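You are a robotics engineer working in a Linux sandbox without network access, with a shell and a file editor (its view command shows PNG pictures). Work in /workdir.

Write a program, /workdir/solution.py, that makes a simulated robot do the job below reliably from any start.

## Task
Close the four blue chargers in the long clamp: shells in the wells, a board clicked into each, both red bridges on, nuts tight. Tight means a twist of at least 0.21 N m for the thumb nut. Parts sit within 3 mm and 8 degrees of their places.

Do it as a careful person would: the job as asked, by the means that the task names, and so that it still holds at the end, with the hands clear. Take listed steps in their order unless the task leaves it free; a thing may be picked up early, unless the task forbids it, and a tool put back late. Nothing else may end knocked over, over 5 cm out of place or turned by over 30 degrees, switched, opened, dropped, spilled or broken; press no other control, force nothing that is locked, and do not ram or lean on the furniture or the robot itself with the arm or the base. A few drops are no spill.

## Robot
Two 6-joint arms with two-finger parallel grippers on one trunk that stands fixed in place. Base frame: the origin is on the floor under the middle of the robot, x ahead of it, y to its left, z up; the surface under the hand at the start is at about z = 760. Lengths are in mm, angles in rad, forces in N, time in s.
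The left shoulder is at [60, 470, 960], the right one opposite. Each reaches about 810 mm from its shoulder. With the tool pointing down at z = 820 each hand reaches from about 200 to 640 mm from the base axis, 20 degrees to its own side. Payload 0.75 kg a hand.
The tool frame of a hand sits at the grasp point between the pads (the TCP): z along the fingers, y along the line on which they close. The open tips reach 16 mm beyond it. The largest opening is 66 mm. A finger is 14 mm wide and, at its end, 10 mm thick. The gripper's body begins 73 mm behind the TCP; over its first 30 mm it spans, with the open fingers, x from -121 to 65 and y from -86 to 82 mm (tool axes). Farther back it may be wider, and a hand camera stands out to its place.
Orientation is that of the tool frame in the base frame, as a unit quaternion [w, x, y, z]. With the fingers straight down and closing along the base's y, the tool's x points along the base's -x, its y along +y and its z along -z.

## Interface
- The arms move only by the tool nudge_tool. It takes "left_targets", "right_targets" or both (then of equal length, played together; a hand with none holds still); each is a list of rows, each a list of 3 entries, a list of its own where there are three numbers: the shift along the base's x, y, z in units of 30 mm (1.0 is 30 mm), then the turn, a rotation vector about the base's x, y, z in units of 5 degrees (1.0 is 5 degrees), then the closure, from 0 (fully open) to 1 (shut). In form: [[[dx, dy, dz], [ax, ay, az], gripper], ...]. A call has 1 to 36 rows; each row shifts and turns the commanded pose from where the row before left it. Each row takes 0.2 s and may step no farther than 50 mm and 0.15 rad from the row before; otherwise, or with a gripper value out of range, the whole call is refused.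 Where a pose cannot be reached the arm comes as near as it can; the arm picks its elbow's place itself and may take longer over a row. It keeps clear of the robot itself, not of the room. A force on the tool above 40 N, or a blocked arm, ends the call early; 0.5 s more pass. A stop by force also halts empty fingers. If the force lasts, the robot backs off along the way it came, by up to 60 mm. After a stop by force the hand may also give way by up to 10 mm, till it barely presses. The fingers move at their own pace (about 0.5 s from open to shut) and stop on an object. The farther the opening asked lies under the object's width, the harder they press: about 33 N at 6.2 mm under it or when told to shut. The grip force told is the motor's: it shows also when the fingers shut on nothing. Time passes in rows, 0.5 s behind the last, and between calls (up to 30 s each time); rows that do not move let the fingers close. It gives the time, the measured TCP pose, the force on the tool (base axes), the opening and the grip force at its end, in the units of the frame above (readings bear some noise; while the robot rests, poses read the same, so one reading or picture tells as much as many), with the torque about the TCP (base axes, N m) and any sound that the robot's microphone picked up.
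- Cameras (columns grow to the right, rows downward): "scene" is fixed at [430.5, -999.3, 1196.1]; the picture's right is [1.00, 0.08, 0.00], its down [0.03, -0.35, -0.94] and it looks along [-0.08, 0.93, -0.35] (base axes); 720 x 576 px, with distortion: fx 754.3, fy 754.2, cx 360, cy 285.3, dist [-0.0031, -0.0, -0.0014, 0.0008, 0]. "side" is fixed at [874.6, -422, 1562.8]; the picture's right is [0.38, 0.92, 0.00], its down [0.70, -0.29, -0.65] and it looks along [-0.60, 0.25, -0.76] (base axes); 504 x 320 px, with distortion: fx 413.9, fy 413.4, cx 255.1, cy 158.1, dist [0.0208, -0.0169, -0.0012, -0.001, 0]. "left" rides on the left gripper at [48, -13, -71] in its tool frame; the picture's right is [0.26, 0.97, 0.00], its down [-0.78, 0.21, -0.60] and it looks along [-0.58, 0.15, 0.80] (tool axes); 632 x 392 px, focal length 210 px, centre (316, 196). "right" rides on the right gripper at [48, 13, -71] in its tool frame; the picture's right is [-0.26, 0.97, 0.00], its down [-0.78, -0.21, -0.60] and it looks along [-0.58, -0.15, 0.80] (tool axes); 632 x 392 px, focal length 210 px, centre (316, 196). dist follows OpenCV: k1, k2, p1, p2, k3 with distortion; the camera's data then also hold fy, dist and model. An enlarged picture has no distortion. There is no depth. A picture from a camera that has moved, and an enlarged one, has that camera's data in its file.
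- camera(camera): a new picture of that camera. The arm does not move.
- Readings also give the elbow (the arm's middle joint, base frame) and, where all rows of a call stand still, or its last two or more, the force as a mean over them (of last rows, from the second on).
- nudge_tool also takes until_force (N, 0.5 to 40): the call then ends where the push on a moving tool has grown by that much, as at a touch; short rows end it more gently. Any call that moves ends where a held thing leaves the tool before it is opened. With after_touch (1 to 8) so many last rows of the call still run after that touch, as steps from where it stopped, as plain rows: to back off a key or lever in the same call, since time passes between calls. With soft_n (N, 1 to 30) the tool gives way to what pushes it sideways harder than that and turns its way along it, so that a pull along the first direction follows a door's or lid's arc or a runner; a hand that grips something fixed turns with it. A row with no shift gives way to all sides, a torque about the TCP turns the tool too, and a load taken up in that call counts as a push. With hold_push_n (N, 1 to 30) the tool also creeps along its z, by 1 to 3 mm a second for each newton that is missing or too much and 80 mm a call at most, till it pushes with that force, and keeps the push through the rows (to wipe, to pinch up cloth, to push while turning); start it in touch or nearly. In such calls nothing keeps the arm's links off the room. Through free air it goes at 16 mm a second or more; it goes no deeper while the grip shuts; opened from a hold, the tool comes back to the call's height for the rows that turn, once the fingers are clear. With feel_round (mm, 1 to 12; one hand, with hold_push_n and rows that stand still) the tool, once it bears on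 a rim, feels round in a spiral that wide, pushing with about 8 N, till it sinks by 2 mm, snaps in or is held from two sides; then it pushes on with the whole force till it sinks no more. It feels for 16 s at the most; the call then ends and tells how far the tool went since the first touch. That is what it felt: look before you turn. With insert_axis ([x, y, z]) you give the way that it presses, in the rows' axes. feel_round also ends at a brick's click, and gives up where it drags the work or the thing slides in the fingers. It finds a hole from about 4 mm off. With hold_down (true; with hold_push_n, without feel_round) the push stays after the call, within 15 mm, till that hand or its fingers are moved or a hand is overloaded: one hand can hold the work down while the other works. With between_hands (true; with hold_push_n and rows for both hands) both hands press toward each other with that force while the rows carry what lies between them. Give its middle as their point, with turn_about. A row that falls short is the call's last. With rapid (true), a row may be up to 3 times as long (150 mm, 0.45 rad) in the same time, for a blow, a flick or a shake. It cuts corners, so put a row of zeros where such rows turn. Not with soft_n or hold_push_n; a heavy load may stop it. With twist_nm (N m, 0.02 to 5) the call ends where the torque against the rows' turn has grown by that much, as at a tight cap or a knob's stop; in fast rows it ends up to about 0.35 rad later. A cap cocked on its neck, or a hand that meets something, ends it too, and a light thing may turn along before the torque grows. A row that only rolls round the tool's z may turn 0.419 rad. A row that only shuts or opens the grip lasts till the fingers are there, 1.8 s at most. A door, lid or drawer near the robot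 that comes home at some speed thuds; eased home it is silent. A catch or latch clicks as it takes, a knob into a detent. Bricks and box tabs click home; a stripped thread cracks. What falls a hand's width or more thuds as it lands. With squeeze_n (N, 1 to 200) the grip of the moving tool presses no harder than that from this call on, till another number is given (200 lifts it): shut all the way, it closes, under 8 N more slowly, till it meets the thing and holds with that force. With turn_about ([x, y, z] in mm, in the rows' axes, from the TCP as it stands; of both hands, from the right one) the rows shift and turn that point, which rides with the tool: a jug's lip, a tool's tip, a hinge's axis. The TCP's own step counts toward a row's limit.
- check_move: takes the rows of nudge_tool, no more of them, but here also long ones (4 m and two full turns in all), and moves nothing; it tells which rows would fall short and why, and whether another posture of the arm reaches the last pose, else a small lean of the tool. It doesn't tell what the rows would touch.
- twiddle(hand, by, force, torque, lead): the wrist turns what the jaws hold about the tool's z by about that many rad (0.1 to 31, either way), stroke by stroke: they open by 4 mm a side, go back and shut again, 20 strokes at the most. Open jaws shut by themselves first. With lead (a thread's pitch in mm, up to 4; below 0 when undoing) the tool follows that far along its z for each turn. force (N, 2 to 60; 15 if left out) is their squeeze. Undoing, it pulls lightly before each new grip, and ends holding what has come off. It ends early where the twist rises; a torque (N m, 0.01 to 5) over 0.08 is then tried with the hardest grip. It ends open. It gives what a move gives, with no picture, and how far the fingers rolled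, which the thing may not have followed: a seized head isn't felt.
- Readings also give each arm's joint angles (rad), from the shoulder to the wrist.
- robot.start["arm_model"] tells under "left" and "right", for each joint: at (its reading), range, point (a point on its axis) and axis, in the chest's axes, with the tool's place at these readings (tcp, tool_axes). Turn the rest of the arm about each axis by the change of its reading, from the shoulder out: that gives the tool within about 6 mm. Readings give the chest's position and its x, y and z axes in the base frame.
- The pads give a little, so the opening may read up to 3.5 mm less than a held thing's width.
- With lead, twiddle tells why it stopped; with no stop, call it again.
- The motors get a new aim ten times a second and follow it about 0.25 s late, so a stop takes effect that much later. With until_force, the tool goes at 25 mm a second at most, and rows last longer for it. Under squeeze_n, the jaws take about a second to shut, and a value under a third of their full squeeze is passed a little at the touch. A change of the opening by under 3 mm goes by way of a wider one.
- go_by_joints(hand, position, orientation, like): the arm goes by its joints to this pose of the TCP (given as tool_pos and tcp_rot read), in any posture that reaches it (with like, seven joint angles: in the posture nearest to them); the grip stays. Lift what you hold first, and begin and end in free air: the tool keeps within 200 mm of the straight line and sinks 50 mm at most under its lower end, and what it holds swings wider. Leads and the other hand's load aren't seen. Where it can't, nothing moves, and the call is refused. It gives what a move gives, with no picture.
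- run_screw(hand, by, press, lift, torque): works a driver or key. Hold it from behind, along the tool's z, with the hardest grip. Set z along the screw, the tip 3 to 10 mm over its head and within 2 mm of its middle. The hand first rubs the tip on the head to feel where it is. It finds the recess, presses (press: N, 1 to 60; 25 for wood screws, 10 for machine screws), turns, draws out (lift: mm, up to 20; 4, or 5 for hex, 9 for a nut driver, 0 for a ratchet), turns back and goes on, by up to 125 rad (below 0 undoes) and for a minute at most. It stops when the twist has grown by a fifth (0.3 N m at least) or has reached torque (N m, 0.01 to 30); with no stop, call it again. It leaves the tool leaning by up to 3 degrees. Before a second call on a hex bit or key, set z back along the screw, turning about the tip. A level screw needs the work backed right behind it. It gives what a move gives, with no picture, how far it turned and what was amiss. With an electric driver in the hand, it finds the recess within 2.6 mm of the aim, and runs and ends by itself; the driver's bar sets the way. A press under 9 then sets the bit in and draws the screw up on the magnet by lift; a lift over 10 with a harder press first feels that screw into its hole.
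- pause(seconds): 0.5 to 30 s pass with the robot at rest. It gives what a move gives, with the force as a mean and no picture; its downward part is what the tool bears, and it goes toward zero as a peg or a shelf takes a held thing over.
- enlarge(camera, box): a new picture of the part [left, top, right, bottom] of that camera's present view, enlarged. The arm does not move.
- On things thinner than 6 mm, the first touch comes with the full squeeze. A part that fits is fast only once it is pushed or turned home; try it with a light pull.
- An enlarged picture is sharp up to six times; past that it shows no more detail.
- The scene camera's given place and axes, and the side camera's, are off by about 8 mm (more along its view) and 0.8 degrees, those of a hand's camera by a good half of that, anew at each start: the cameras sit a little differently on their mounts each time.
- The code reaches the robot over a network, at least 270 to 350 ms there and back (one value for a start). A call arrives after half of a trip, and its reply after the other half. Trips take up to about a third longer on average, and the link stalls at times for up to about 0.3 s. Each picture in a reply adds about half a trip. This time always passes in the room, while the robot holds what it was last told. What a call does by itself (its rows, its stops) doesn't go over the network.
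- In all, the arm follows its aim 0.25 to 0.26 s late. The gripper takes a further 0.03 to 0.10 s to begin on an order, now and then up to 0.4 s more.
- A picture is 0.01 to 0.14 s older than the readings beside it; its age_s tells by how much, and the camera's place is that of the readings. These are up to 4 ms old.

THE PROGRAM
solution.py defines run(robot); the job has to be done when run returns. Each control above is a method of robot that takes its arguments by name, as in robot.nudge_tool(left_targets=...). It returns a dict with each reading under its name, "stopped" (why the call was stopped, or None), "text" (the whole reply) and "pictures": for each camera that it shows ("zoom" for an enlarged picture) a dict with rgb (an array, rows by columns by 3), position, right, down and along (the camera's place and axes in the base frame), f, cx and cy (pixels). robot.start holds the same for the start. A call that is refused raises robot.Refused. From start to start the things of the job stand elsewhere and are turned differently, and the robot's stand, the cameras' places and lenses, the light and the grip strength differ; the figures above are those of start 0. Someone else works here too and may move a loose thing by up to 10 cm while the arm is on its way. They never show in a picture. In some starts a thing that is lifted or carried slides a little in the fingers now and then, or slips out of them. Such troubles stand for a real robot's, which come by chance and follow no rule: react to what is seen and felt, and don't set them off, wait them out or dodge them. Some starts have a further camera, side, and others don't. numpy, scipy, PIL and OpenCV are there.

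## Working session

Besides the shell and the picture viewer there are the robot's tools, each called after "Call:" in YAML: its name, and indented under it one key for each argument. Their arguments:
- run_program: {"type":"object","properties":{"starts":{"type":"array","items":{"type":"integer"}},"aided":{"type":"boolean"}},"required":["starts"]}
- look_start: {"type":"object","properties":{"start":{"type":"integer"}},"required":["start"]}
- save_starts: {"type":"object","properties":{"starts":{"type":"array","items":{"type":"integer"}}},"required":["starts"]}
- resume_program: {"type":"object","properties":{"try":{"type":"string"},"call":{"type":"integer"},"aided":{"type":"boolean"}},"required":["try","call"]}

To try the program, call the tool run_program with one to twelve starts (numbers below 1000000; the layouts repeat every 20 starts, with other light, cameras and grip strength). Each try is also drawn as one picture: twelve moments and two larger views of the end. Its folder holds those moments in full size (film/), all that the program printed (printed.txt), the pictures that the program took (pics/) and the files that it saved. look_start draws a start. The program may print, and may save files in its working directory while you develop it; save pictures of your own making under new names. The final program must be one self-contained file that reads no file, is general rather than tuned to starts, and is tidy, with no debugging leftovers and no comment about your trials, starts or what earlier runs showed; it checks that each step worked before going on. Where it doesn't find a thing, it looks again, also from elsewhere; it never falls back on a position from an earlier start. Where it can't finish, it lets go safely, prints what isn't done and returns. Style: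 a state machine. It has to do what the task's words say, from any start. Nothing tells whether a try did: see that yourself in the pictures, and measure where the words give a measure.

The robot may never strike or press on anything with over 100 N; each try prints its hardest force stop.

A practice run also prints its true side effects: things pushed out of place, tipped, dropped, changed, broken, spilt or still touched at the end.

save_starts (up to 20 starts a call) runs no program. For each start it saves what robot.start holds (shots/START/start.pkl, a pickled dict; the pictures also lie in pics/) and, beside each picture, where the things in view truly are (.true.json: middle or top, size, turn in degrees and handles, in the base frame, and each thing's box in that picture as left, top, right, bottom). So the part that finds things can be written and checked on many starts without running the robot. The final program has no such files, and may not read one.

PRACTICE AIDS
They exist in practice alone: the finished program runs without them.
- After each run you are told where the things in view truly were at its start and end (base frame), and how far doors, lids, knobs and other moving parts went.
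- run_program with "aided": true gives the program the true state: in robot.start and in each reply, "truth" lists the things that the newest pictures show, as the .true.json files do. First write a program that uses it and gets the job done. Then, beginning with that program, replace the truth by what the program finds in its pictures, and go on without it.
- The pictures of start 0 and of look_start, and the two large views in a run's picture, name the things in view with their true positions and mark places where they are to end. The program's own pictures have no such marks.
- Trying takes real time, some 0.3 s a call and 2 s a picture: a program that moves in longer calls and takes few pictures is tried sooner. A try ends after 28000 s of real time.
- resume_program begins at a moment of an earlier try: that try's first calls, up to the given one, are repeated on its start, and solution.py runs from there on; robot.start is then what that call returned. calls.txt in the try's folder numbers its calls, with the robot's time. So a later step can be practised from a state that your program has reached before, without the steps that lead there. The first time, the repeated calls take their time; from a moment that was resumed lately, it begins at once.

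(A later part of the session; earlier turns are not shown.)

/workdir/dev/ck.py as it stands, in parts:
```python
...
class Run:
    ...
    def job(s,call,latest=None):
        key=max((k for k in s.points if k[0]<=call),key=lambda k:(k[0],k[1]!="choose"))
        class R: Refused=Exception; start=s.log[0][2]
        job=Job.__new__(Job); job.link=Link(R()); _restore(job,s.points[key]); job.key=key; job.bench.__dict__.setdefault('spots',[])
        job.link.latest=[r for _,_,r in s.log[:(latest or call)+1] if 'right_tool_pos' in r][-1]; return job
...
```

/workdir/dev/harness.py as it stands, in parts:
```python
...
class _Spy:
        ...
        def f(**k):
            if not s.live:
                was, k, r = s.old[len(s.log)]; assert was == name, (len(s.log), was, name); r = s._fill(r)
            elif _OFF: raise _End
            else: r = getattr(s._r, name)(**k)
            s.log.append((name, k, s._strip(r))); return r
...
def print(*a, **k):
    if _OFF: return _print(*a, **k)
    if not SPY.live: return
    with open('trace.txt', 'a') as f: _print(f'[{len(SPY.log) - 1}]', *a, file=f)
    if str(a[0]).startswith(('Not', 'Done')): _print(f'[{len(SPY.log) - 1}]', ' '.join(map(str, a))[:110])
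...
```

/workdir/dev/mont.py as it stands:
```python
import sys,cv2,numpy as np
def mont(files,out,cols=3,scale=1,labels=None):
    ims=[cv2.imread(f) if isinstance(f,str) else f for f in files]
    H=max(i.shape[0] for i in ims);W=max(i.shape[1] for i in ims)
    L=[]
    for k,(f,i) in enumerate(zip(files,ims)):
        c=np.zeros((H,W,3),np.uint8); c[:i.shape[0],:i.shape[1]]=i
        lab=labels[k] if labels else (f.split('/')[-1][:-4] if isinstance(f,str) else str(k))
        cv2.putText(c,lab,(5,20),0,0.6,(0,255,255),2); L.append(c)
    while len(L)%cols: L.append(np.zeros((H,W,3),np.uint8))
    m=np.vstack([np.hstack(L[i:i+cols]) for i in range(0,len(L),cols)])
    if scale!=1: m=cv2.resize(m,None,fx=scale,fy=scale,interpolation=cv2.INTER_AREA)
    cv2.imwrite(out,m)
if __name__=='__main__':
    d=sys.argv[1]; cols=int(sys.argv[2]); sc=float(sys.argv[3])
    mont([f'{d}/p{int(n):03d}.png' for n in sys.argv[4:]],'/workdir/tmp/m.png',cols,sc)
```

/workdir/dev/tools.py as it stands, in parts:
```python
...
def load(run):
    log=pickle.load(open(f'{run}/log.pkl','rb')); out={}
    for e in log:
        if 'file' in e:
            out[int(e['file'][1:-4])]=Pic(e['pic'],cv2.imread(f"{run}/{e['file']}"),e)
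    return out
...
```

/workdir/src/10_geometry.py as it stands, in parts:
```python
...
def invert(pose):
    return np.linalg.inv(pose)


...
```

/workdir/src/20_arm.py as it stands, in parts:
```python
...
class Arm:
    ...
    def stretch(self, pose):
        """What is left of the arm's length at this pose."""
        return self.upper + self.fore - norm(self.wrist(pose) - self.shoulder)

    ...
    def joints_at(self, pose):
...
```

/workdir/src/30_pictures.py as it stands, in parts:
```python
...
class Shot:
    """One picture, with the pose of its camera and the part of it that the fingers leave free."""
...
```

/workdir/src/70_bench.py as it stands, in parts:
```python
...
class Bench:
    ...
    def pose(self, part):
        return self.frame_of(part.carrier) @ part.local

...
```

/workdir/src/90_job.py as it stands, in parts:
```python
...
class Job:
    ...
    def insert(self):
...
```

View /workdir/tmp/m.png

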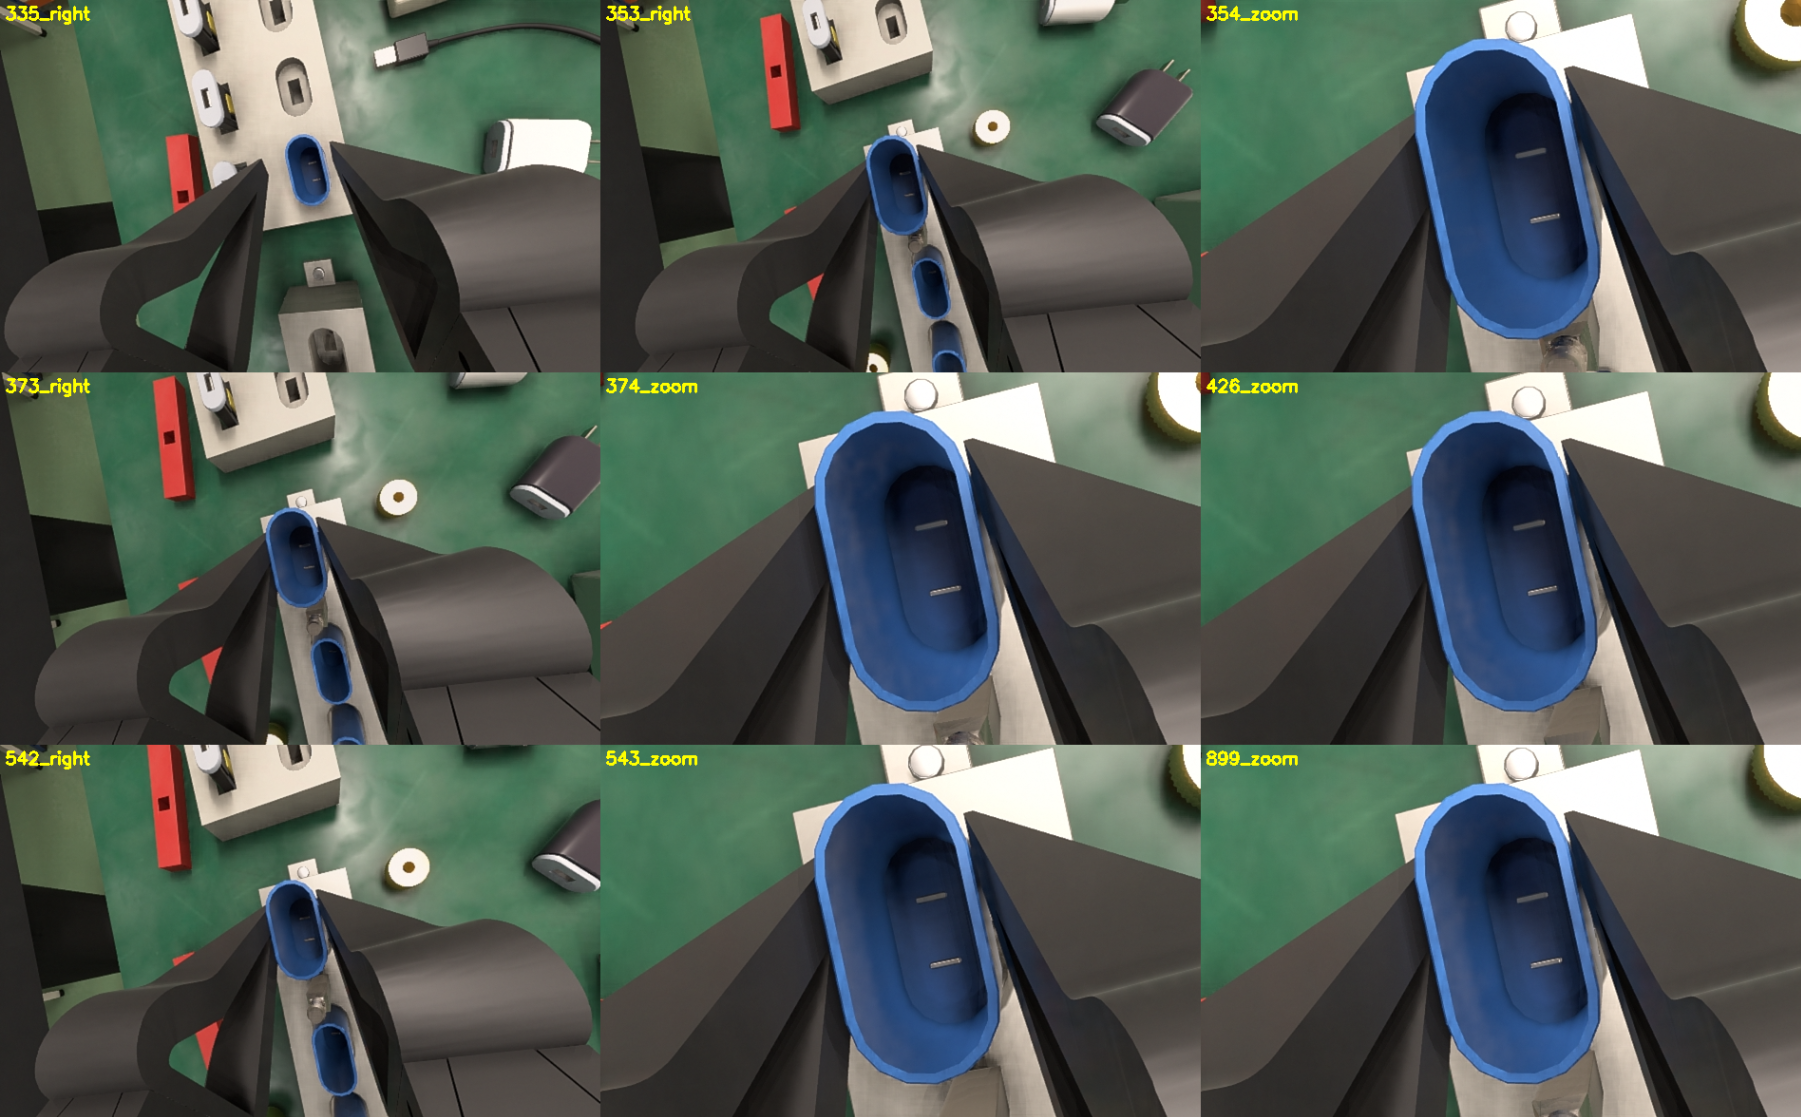

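```bash
cd /workdir; for s in 1169 1166; do ls runs/047_start$s/pics | grep png | tr '\n' ' '; echo; done; python3 - <<'E'
import sys,glob; sys.path.insert(0,'dev')
from mont import mont
fs=sorted(glob.glob('runs/047_start1169/pics/*.png'))
fs=[f for f in fs if 'zoom' not in f][-39:-21]
mont(fs,'tmp/m.png',3,0.8)
E
```

```text
000_left.png 000_right.png 000_scene.png 000_side.png 003_left.png 007_right.png 010_right.png 012_right.png 015_right.png 032_right.png 033_zoom.png 061_right.png 066_left.png 083_left.png 103_left.png 107_right.png 126_right.png 127_zoom.png 154_right.png 158_left.png 174_left.png 198_left.png 217_left.png 221_right.png 240_right.png 241_zoom.png 262_right.png 266_left.png 283_left.png 284_zoom.png 307_left.png 311_right.png 328_right.png 374_right.png 377_left.png 392_left.png 412_left.png 415_right.png 431_right.png 474_right.png 477_left.png 492_left.png 511_left.png 515_right.png 533_right.png 574_right.png 577_left.png 591_left.png 603_left.png 620_left.png 640_left.png 661_left.png 665_right.png 680_right.png 718_right.png 721_left.png 735_left.png 752_left.png 755_right.png 767_right.png 791_right.png 793_right.png 795_right.png 797_right.png 799_right.png 801_right.png 804_left.png 807_left.png 848_left.png 850_left.png 852_left.png 856_left.png 859_left.png 862_left.png 865_left.png 868_right.png 870_right.png 872_right.png 874_right.png 876_right.png 878_right.png 880_right.png 882_right.png 884_right.png 887_right.png 891_left.png 893_left.png 896_left.png 899_left.png 902_left.png 905_left.png 908_left.png 910_left.png 913_right.png 915_right.png 917_right.png 919_right.png 922_right.png 
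000_left.png 000_right.png 000_scene.png 000_side.png 003_left.png 007_right.png 009_right.png 012_right.png 015_right.png 034_right.png 035_zoom.png 062_right.png 065_right.png 083_right.png 084_zoom.png 109_right.png 111_right.png 133_right.png 134_zoom.png 156_right.png 160_left.png 179_left.png 180_zoom.png 210_left.png 211_zoom.png 233_left.png 235_left.png 236_zoom.png 239_left.png 241_left.png 242_zoom.png 249_left.png 250_zoom.png 253_left.png 255_left.png 258_left.png 260_left.png 262_left.png 266_left.png 267_zoom.png 289_left.png 290_zoom.png 309_left.png 310_zoom.png 336_left.png 339_right.png 354_right.png 355_zoom.png 376_right.png 377_zoom.png 402_right.png 404_right.png 421_right.png 459_right.png 461_right.png 477_right.png 515_right.png 518_left.png 539_left.png 561_left.png 564_right.png 575_right.png 610_right.png 614_left.png 630_left.png 643_left.png 656_left.png 679_left.png 682_right.png 698_right.png 715_right.png 755_right.png 757_right.png 772_right.png 798_right.png 800_right.png 802_right.png 804_right.png 806_right.png 809_right.png 812_left.png 814_left.png 816_left.png 818_left.png 820_left.png 822_left.png 825_left.png 827_left.png 830_right.png 832_right.png 834_right.png 836_right.png 838_right.png 841_right.png 843_right.png 845_right.png 847_right.png 849_right.png 852_left.png 854_left.png 856_left.png 858_left.png 
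```

View /workdir/tmp/m.png

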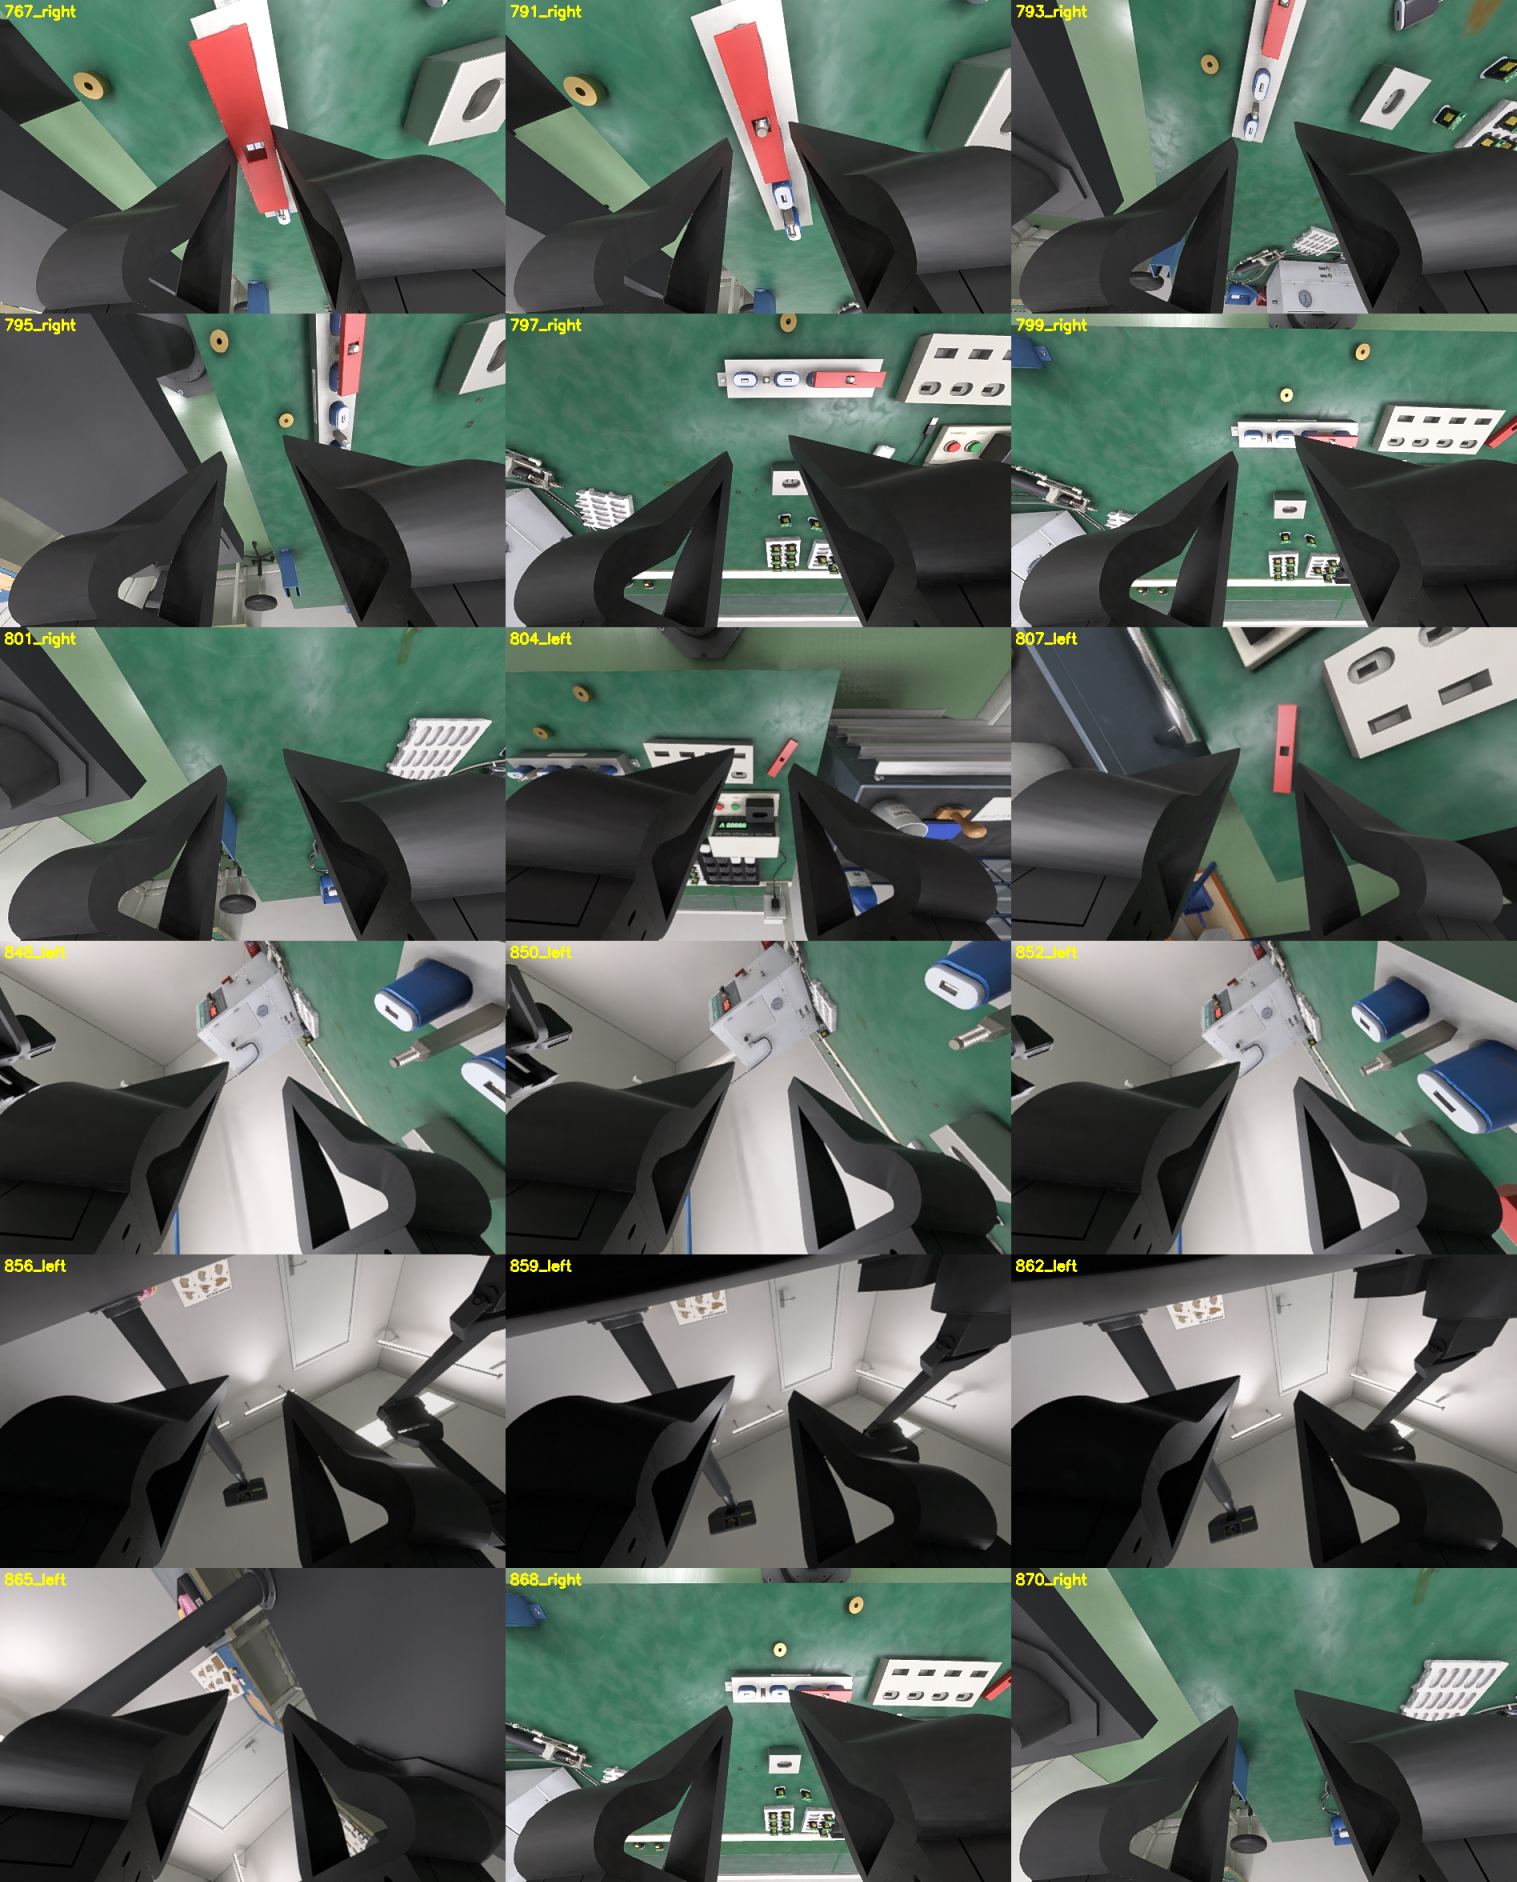

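```bash
cd /workdir; d=runs/047_start1169; for f in 804_left 807_left 848_left 850_left 856_left 865_left 891_left 893_left; do echo $f; cat $d/pics/$f.json; echo; done; awk '$1>735 && $1<815' $d/calls.txt | tr '\n' ';'; ls $d/film
```

```text
804_left
{"position": [250.8, 295.8, 1152.0], "right": [-0.0517, 0.9974, -0.0502], "down": [0.8234, 0.0711, 0.563], "along": [0.5651, -0.0123, -0.8249], "f": 209.6, "cx": 316.0, "cy": 196.0, "age_s": 0.043}
807_left
{"position": [440.0, 336.5, 987.7], "right": [-0.3622, -0.9199, -0.1501], "down": [-0.9211, 0.3285, 0.2088], "along": [-0.1428, 0.2138, -0.9664], "f": 209.6, "cx": 316.0, "cy": 196.0, "age_s": 0.048}
848_left
{"position": [355.5, -188.1, 905.3], "right": [0.3823, 0.2622, -0.8861], "down": [0.3756, 0.832, 0.4082], "along": [0.8443, -0.4889, 0.2196], "f": 209.6, "cx": 316.0, "cy": 196.0, "age_s": 0.035}
850_left
{"position": [358.0, -192.5, 925.4], "right": [0.3982, 0.2414, -0.885], "down": [0.3689, 0.8411, 0.3954], "along": [0.8399, -0.484, 0.2458], "f": 209.6, "cx": 316.0, "cy": 196.0, "age_s": 0.039}
856_left
{"position": [188.6, -89.3, 852.7], "right": [0.4273, -0.8738, 0.2319], "down": [0.5739, 0.4604, 0.6773], "along": [-0.6986, -0.1564, 0.6982], "f": 209.6, "cx": 316.0, "cy": 196.0, "age_s": 0.052}
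865_left
{"position": [148.3, -28.5, 1066.9], "right": [0.3777, -0.5075, -0.7745], "down": [0.3455, -0.6988, 0.6264], "along": [-0.8591, -0.5042, -0.0885], "f": 209.6, "cx": 316.0, "cy": 196.0, "age_s": 0.032}
891_left
{"position": [171.4, 53.3, 1094.4], "right": [0.4267, -0.6184, -0.6599], "down": [0.3199, -0.5793, 0.7497], "along": [-0.8459, -0.531, -0.0495], "f": 209.6, "cx": 316.0, "cy": 196.0, "age_s": 0.027}
893_left
{"position": [-26.7, 36.7, 848.1], "right": [0.7091, -0.7051, 0.0079], "down": [0.3448, 0.3565, 0.8684], "along": [-0.6151, -0.613, 0.4959], "f": 209.6, "cx": 316.0, "cy": 196.0, "age_s": 0.037}
736 1283.2 s camera;737 1289.1 s nudge_tool;738 1289.5 s camera;739 1293.0 s nudge_tool;740 1293.4 s camera;741 1299.6 s nudge_tool;742 1299.9 s camera;743 1303.6 s nudge_tool;744 1305.0 s nudge_tool;745 1305.3 s camera;746 1321.0 s nudge_tool;747 1321.4 s camera;748 1323.9 s nudge_tool;749 1325.5 s nudge_tool;750 1327.1 s nudge_tool;751 1329.0 s nudge_tool;752 1331.2 s nudge_tool;753 1332.9 s nudge_tool;754 1334.0 s nudge_tool;755 1335.1 s nudge_tool;756 1336.3 s nudge_tool;757 1338.5 s nudge_tool;758 1339.8 s nudge_tool;759 1341.0 s nudge_tool;760 1342.0 s nudge_tool;761 1343.2 s nudge_tool;762 1344.3 s nudge_tool;763 1346.4 s nudge_tool;764 1348.0 s nudge_tool;765 1349.8 s nudge_tool;766 1350.9 s nudge_tool;767 1352.0 s nudge_tool;768 1354.4 s nudge_tool;769 1356.7 s nudge_tool;770 1358.7 s nudge_tool;771 1359.8 s nudge_tool;772 1360.9 s nudge_tool;773 1362.2 s nudge_tool;774 1363.9 s nudge_tool;775 1365.4 s nudge_tool;776 1367.5 s nudge_tool;777 1369.8 s nudge_tool;778 1371.1 s nudge_tool;779 1372.2 s nudge_tool;780 1376.0 s nudge_tool;781 1379.2 s nudge_tool;782 1380.3 s nudge_tool;783 1382.5 s nudge_tool;784 1384.0 s nudge_tool;785 1388.8 s nudge_tool;786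 1390.8 s nudge_tool;787 1391.3 s camera;788 1392.6 s nudge_tool;789 1393.1 s camera;790 1394.4 s nudge_tool;791 1394.7 s camera;792 1397.1 s nudge_tool;793 1402.7 s nudge_tool;794 1403.8 s nudge_tool;795 1404.2 s camera;796 1407.0 s nudge_tool;797 1408.1 s nudge_tool;798 1408.5 s camera;799 1411.1 s nudge_tool;800 1412.2 s nudge_tool;801 1412.6 s camera;802 1417.1 s nudge_tool;803 1418.2 s nudge_tool;804 1418.5 s camera;805 1421.2 s nudge_tool;806 1425.2 s nudge_tool;807 1425.6 s camera;808 1432.0 s nudge_tool;809 1432.4 s camera;810 1438.3 s nudge_tool;811 1438.7 s camera;812 1443.9 s nudge_tool;813 1444.3 s camera;814 1447.8 s nudge_tool;00_0s.png
01_63s.png
02_102s.png
03_168s.png
04_266s.png
05_369s.png
06_564s.png
07_734s.png
08_905s.png
09_1116s.png
10_1321s.png
11_1555s.png
```

View /workdir/runs/047_start1169/film.png

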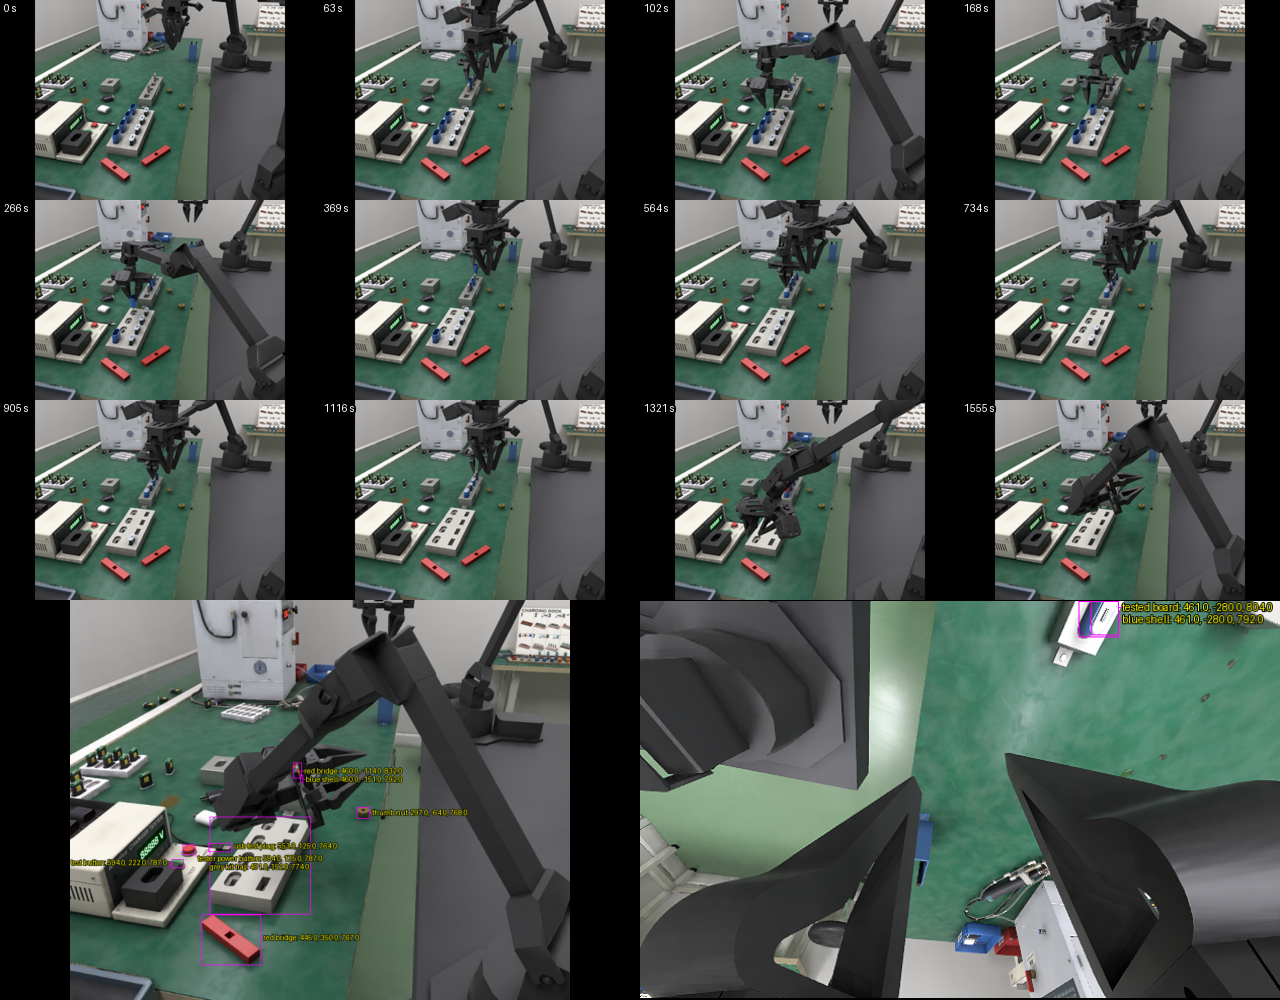

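```bash
cd /workdir/dev; cat > fin.py <<'E'
"""offline access to the pictures of a final-build run"""
from ck import *
import json,os
import builtins; print=builtins.print
def fpic(run,name):
    d=f'/workdir/runs/{run}/pics/{name}'; p=json.load(open(d+'.json')); p['rgb']=cv2.imread(d+'.png')[:,:,::-1]; return p
def names(run): return sorted(f[:-4] for f in os.listdir(f'/workdir/runs/{run}/pics') if f.endswith('.png'))
def like(layout):
    for d in sorted(os.listdir('/workdir/runs'),reverse=True):
        if os.path.exists(f'/workdir/runs/{d}/points.pkl') and int(d.split('start')[1])%20==layout: return Run(d)
E
cat > e33.py <<'E'
from fin import *
r=like(9); print(r.dir); job=r.job(30); h=job.left
print(h.limits)
for n in ['721_left','735_left','752_left','804_left','807_left','848_left','850_left','856_left']:
    s=Shot(fpic('047_start1169',n)); T=s.pose@invert(h.told_mount); print(n,T[:3,3].round(),'z',T[:3,2].round(2),'x',T[:3,0].round(2),'q',h.joints_at(T).round(2),'stretch',round(h.stretch(T)))
E
python3 e33.py; cat ../src/10_geometry.py | sed -n 28,94p
```

```text
/workdir/runs/046_start1149
[[-3.05  3.05]
 [-1.82  1.22]
 [ 0.03  3.11]
 [-3.05  3.05]
 [-1.83  2.2 ]
 [-3.05  3.05]]
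721_left [339. 270. 818.] z [-0.24 -0.44 -0.87] x [-0.41 -0.76  0.5 ] q [0.33 0.34 2.11 0.67 0.91 0.93] stretch 258
735_left [ 338. -135.  806.] z [-0.02 -0.5  -0.86] x [ 0.1  -0.86  0.5 ] q [1.06 1.04 0.8  0.36 0.87 2.55] stretch 27
752_left [ 341. -136.  813.] z [-0.01 -0.51 -0.86] x [ 0.09 -0.86  0.51] q [1.06 1.03 0.8  0.35 0.87 2.55] stretch 27
804_left [ 298.  294. 1079.] z [-0.04 -0.05 -1.  ] x [-0.98  0.21  0.03] q [ 0.59 -0.21  1.74  0.07  1.61  0.39] stretch 171
807_left [430. 355. 903.] z [ 0.44 -0.02 -0.9 ] x [ 0.7  -0.61  0.36] q [ 0.37  0.    2.2  -0.28  0.52  3.06] stretch 279
848_left [ 428. -233.  924.] z [ 0.45 -0.89 -0.07] x [-0.68 -0.3  -0.67] q [ 1.08  1.22  0.58  3.04  0.17 -2.2 ] stretch 11
850_left [ 430. -237.  946.] z [ 0.45 -0.89 -0.04] x [-0.67 -0.31 -0.67] q [ 1.08  1.23  0.51  3.01  0.13 -2.18] stretch 8
856_left [ 126. -104.  912.] z [-0.9  -0.4   0.15] x [ 0.07 -0.49 -0.87] q [ 1.11  1.12  1.    1.68  1.69 -2.6 ] stretch 48

def frame(place, axes):
    pose = shift(*place)
    left, _, right = np.linalg.svd(axes)
    pose[:3, :3] = left @ right
    return pose


def invert(pose):
    return np.linalg.inv(pose)


def carry(pose, points):
    return np.asarray(points, float) @ pose[:3, :3].T + pose[:3, 3]


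def rotation_of(pose):
    return Rotation.from_matrix(pose[:3, :3]).as_rotvec(degrees=True)


def as_vector(pose):
    return np.r_[pose[:3, 3], rotation_of(pose)]


def as_pose(vector):
    return shift(*vector[:3]) @ turn(*vector[3:])


def gap(start, goal):
    """Shift and turn, in base axes, that lead from one pose to another."""
    return np.r_[goal[:3, 3] - start[:3, 3], rotation_of(goal @ invert(start))]


def advance(pose, step):
    return frame(pose[:3, 3] + step[:3], (turn(*step[3:]) @ pose)[:3, :3])


def heading(pose):
    return np.degrees(np.arctan2(pose[1, 0] - pose[0, 1], pose[0, 0] + pose[1, 1]))


def upright(pose):
    return shift(*pose[:3, 3]) @ turn(z=heading(pose))


def lean_of(pose):
    return np.degrees(np.arccos(np.clip(pose[2, 2], -1, 1)))


def at_rest(pose):
    """A measured pose, set upright unless it clearly leans."""
    return pose if lean_of(pose) > 10 else upright(pose)


def wrap(angle, period=360.0):
    return (angle + period / 2) % period - period / 2


def lattice(*axes):
    return np.stack(np.meshgrid(*axes, indexing="ij"), -1).reshape(-1, len(axes))


def span(half, step):
    count = int(half / step)
    return np.arange(-count, count + 1) * step
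```

```bash
cd /workdir; grep -n "bridge\|Trouble\| > " runs/046_start1149/trace.txt | cut -c1-230 | head -40; python3 - <<'E'
import sys,glob; sys.path.insert(0,'dev')
from mont import mont
d='runs/047_start1166/pics/'
mont([d+f+'.png' for f in '160_left 179_left 210_left 233_left 235_left 239_left 241_left 249_left 253_left 255_left 258_left 260_left 262_left 266_left 289_left 809_right 812_left 814_left 816_left 818_left'.split()],'tmp/m.png',4,0.7)
E
```

```text
26:[165] Trouble: the shell stopped 8 mm over its seat.
43:[264] Trouble: the left arm was stopped: stopped in row 1 (left hand): the force on the tool passed its limit at 40 N (the readings are from after the stop); the commanded pose is now the measured one.
75:[496] Trouble: the board stopped 17 mm over its seat.
84:[560] Trouble: the board stopped 33 mm over its seat.
87:[578] Trouble: the board stopped 33 mm over its seat.
105:[722] == 8 bridge left cost 41 tilt 24 along -3 from (327 268 774) to None (350 -120 774)
106:[725]    confirm p58 bridge True s1.00/63 moved (4.1 3.4 -0.1 -0.4 -0.1 0.1) at (332.0 268.2 774.4) 
110:[754]    confirm p60 bridge True s1.00/100 moved (0.2 -0.2 0.2 -0.4 1.2 0.1) at (350.1 -121.0 774.2) 
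111:[754] == 8 bridge right cost 0 tilt 0 along 0 from (350 -121 774) to clamp (0 65 43)
112:[757]    confirm p61 bridge False s0.43/75 moved (0.0 0.0 0.0 0.0 -0.0 -0.0) at (350.1 -121.0 774.2) 
113:[759]    confirm p62 bridge False s0.01/87 moved (0.0 0.0 0.0 0.0 -0.0 -0.0) at (350.1 -121.0 774.2) 
114:[761]    confirm p63 bridge False s0.00/78 moved (0.0 0.0 0.0 0.0 -0.0 -0.0) at (350.1 -121.0 774.2) 
115:[761] Trouble: the bridge is not where it was.
116:[764]  > search
117:[770] == 8 bridge right cost 0 tilt 0 along 0 from (369 -23 774) to clamp (0 65 43)
118:[772]    confirm p67 bridge True s1.00/100 moved (0.2 -0.3 0.0 -0.1 0.1 -0.1) at (369.0 -23.7 774.4) 
122:[812]    confirm p69 bridge True s1.00/93 moved (-0.0 -0.8 -0.5 -0.5 -0.5 -0.2) at (0.6 64.9 42.5) 
123:[812]  > search
124:[825] == 9 bridge left cost 15 tilt 0 along 0 from (437 348 778) to None (330 20 774)
125:[827]    confirm p76 bridge True s0.82/100 moved (1.7 -0.7 -1.0 0.4 0.0 0.1) at (438.4 348.8 777.6) 
129:[858]    confirm p78 bridge True s1.00/100 moved (0.4 0.1 0.3 -0.6 0.7 -0.0) at (332.0 19.8 774.3) 
130:[858] == 9 bridge right cost 0 tilt 0 along 0 from (332 20 774) to clamp (0 -65 43)
131:[861]    confirm p79 bridge True s1.00/100 moved (1.0 -0.9 -0.7 0.5 0.1 0.2) at (333.0 18.8 773.6) 
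135:[894]    confirm p81 bridge True s1.00/95 moved (-0.1 0.7 -0.5 -0.6 0.1 0.1) at (-0.4 -65.3 42.5) 
152:[1012]  > reclick
156:[1044]  > straddle
164:[1092]  > reclick
168:[1126]  > straddle
176:[1173]  > reclick
180:[1201]  > straddle
188:[1271]  > reclick
192:[1300]  > straddle
205:[1368] Trouble: the right arm was stopped: stopped in row 3 (right hand): the held thing left the tool; the commanded pose is now the measured one.
206:[1368] Trouble: the nut has slipped out of the fingers.
211:[1382] Trouble: the edgewise nut is not where it was.
213:[1388] Trouble: the nut lies upside down.
220:[1417]  > turn_over
225:[1467] Trouble: the upturned nut had to be righted.
242:[1590]  > finish
```

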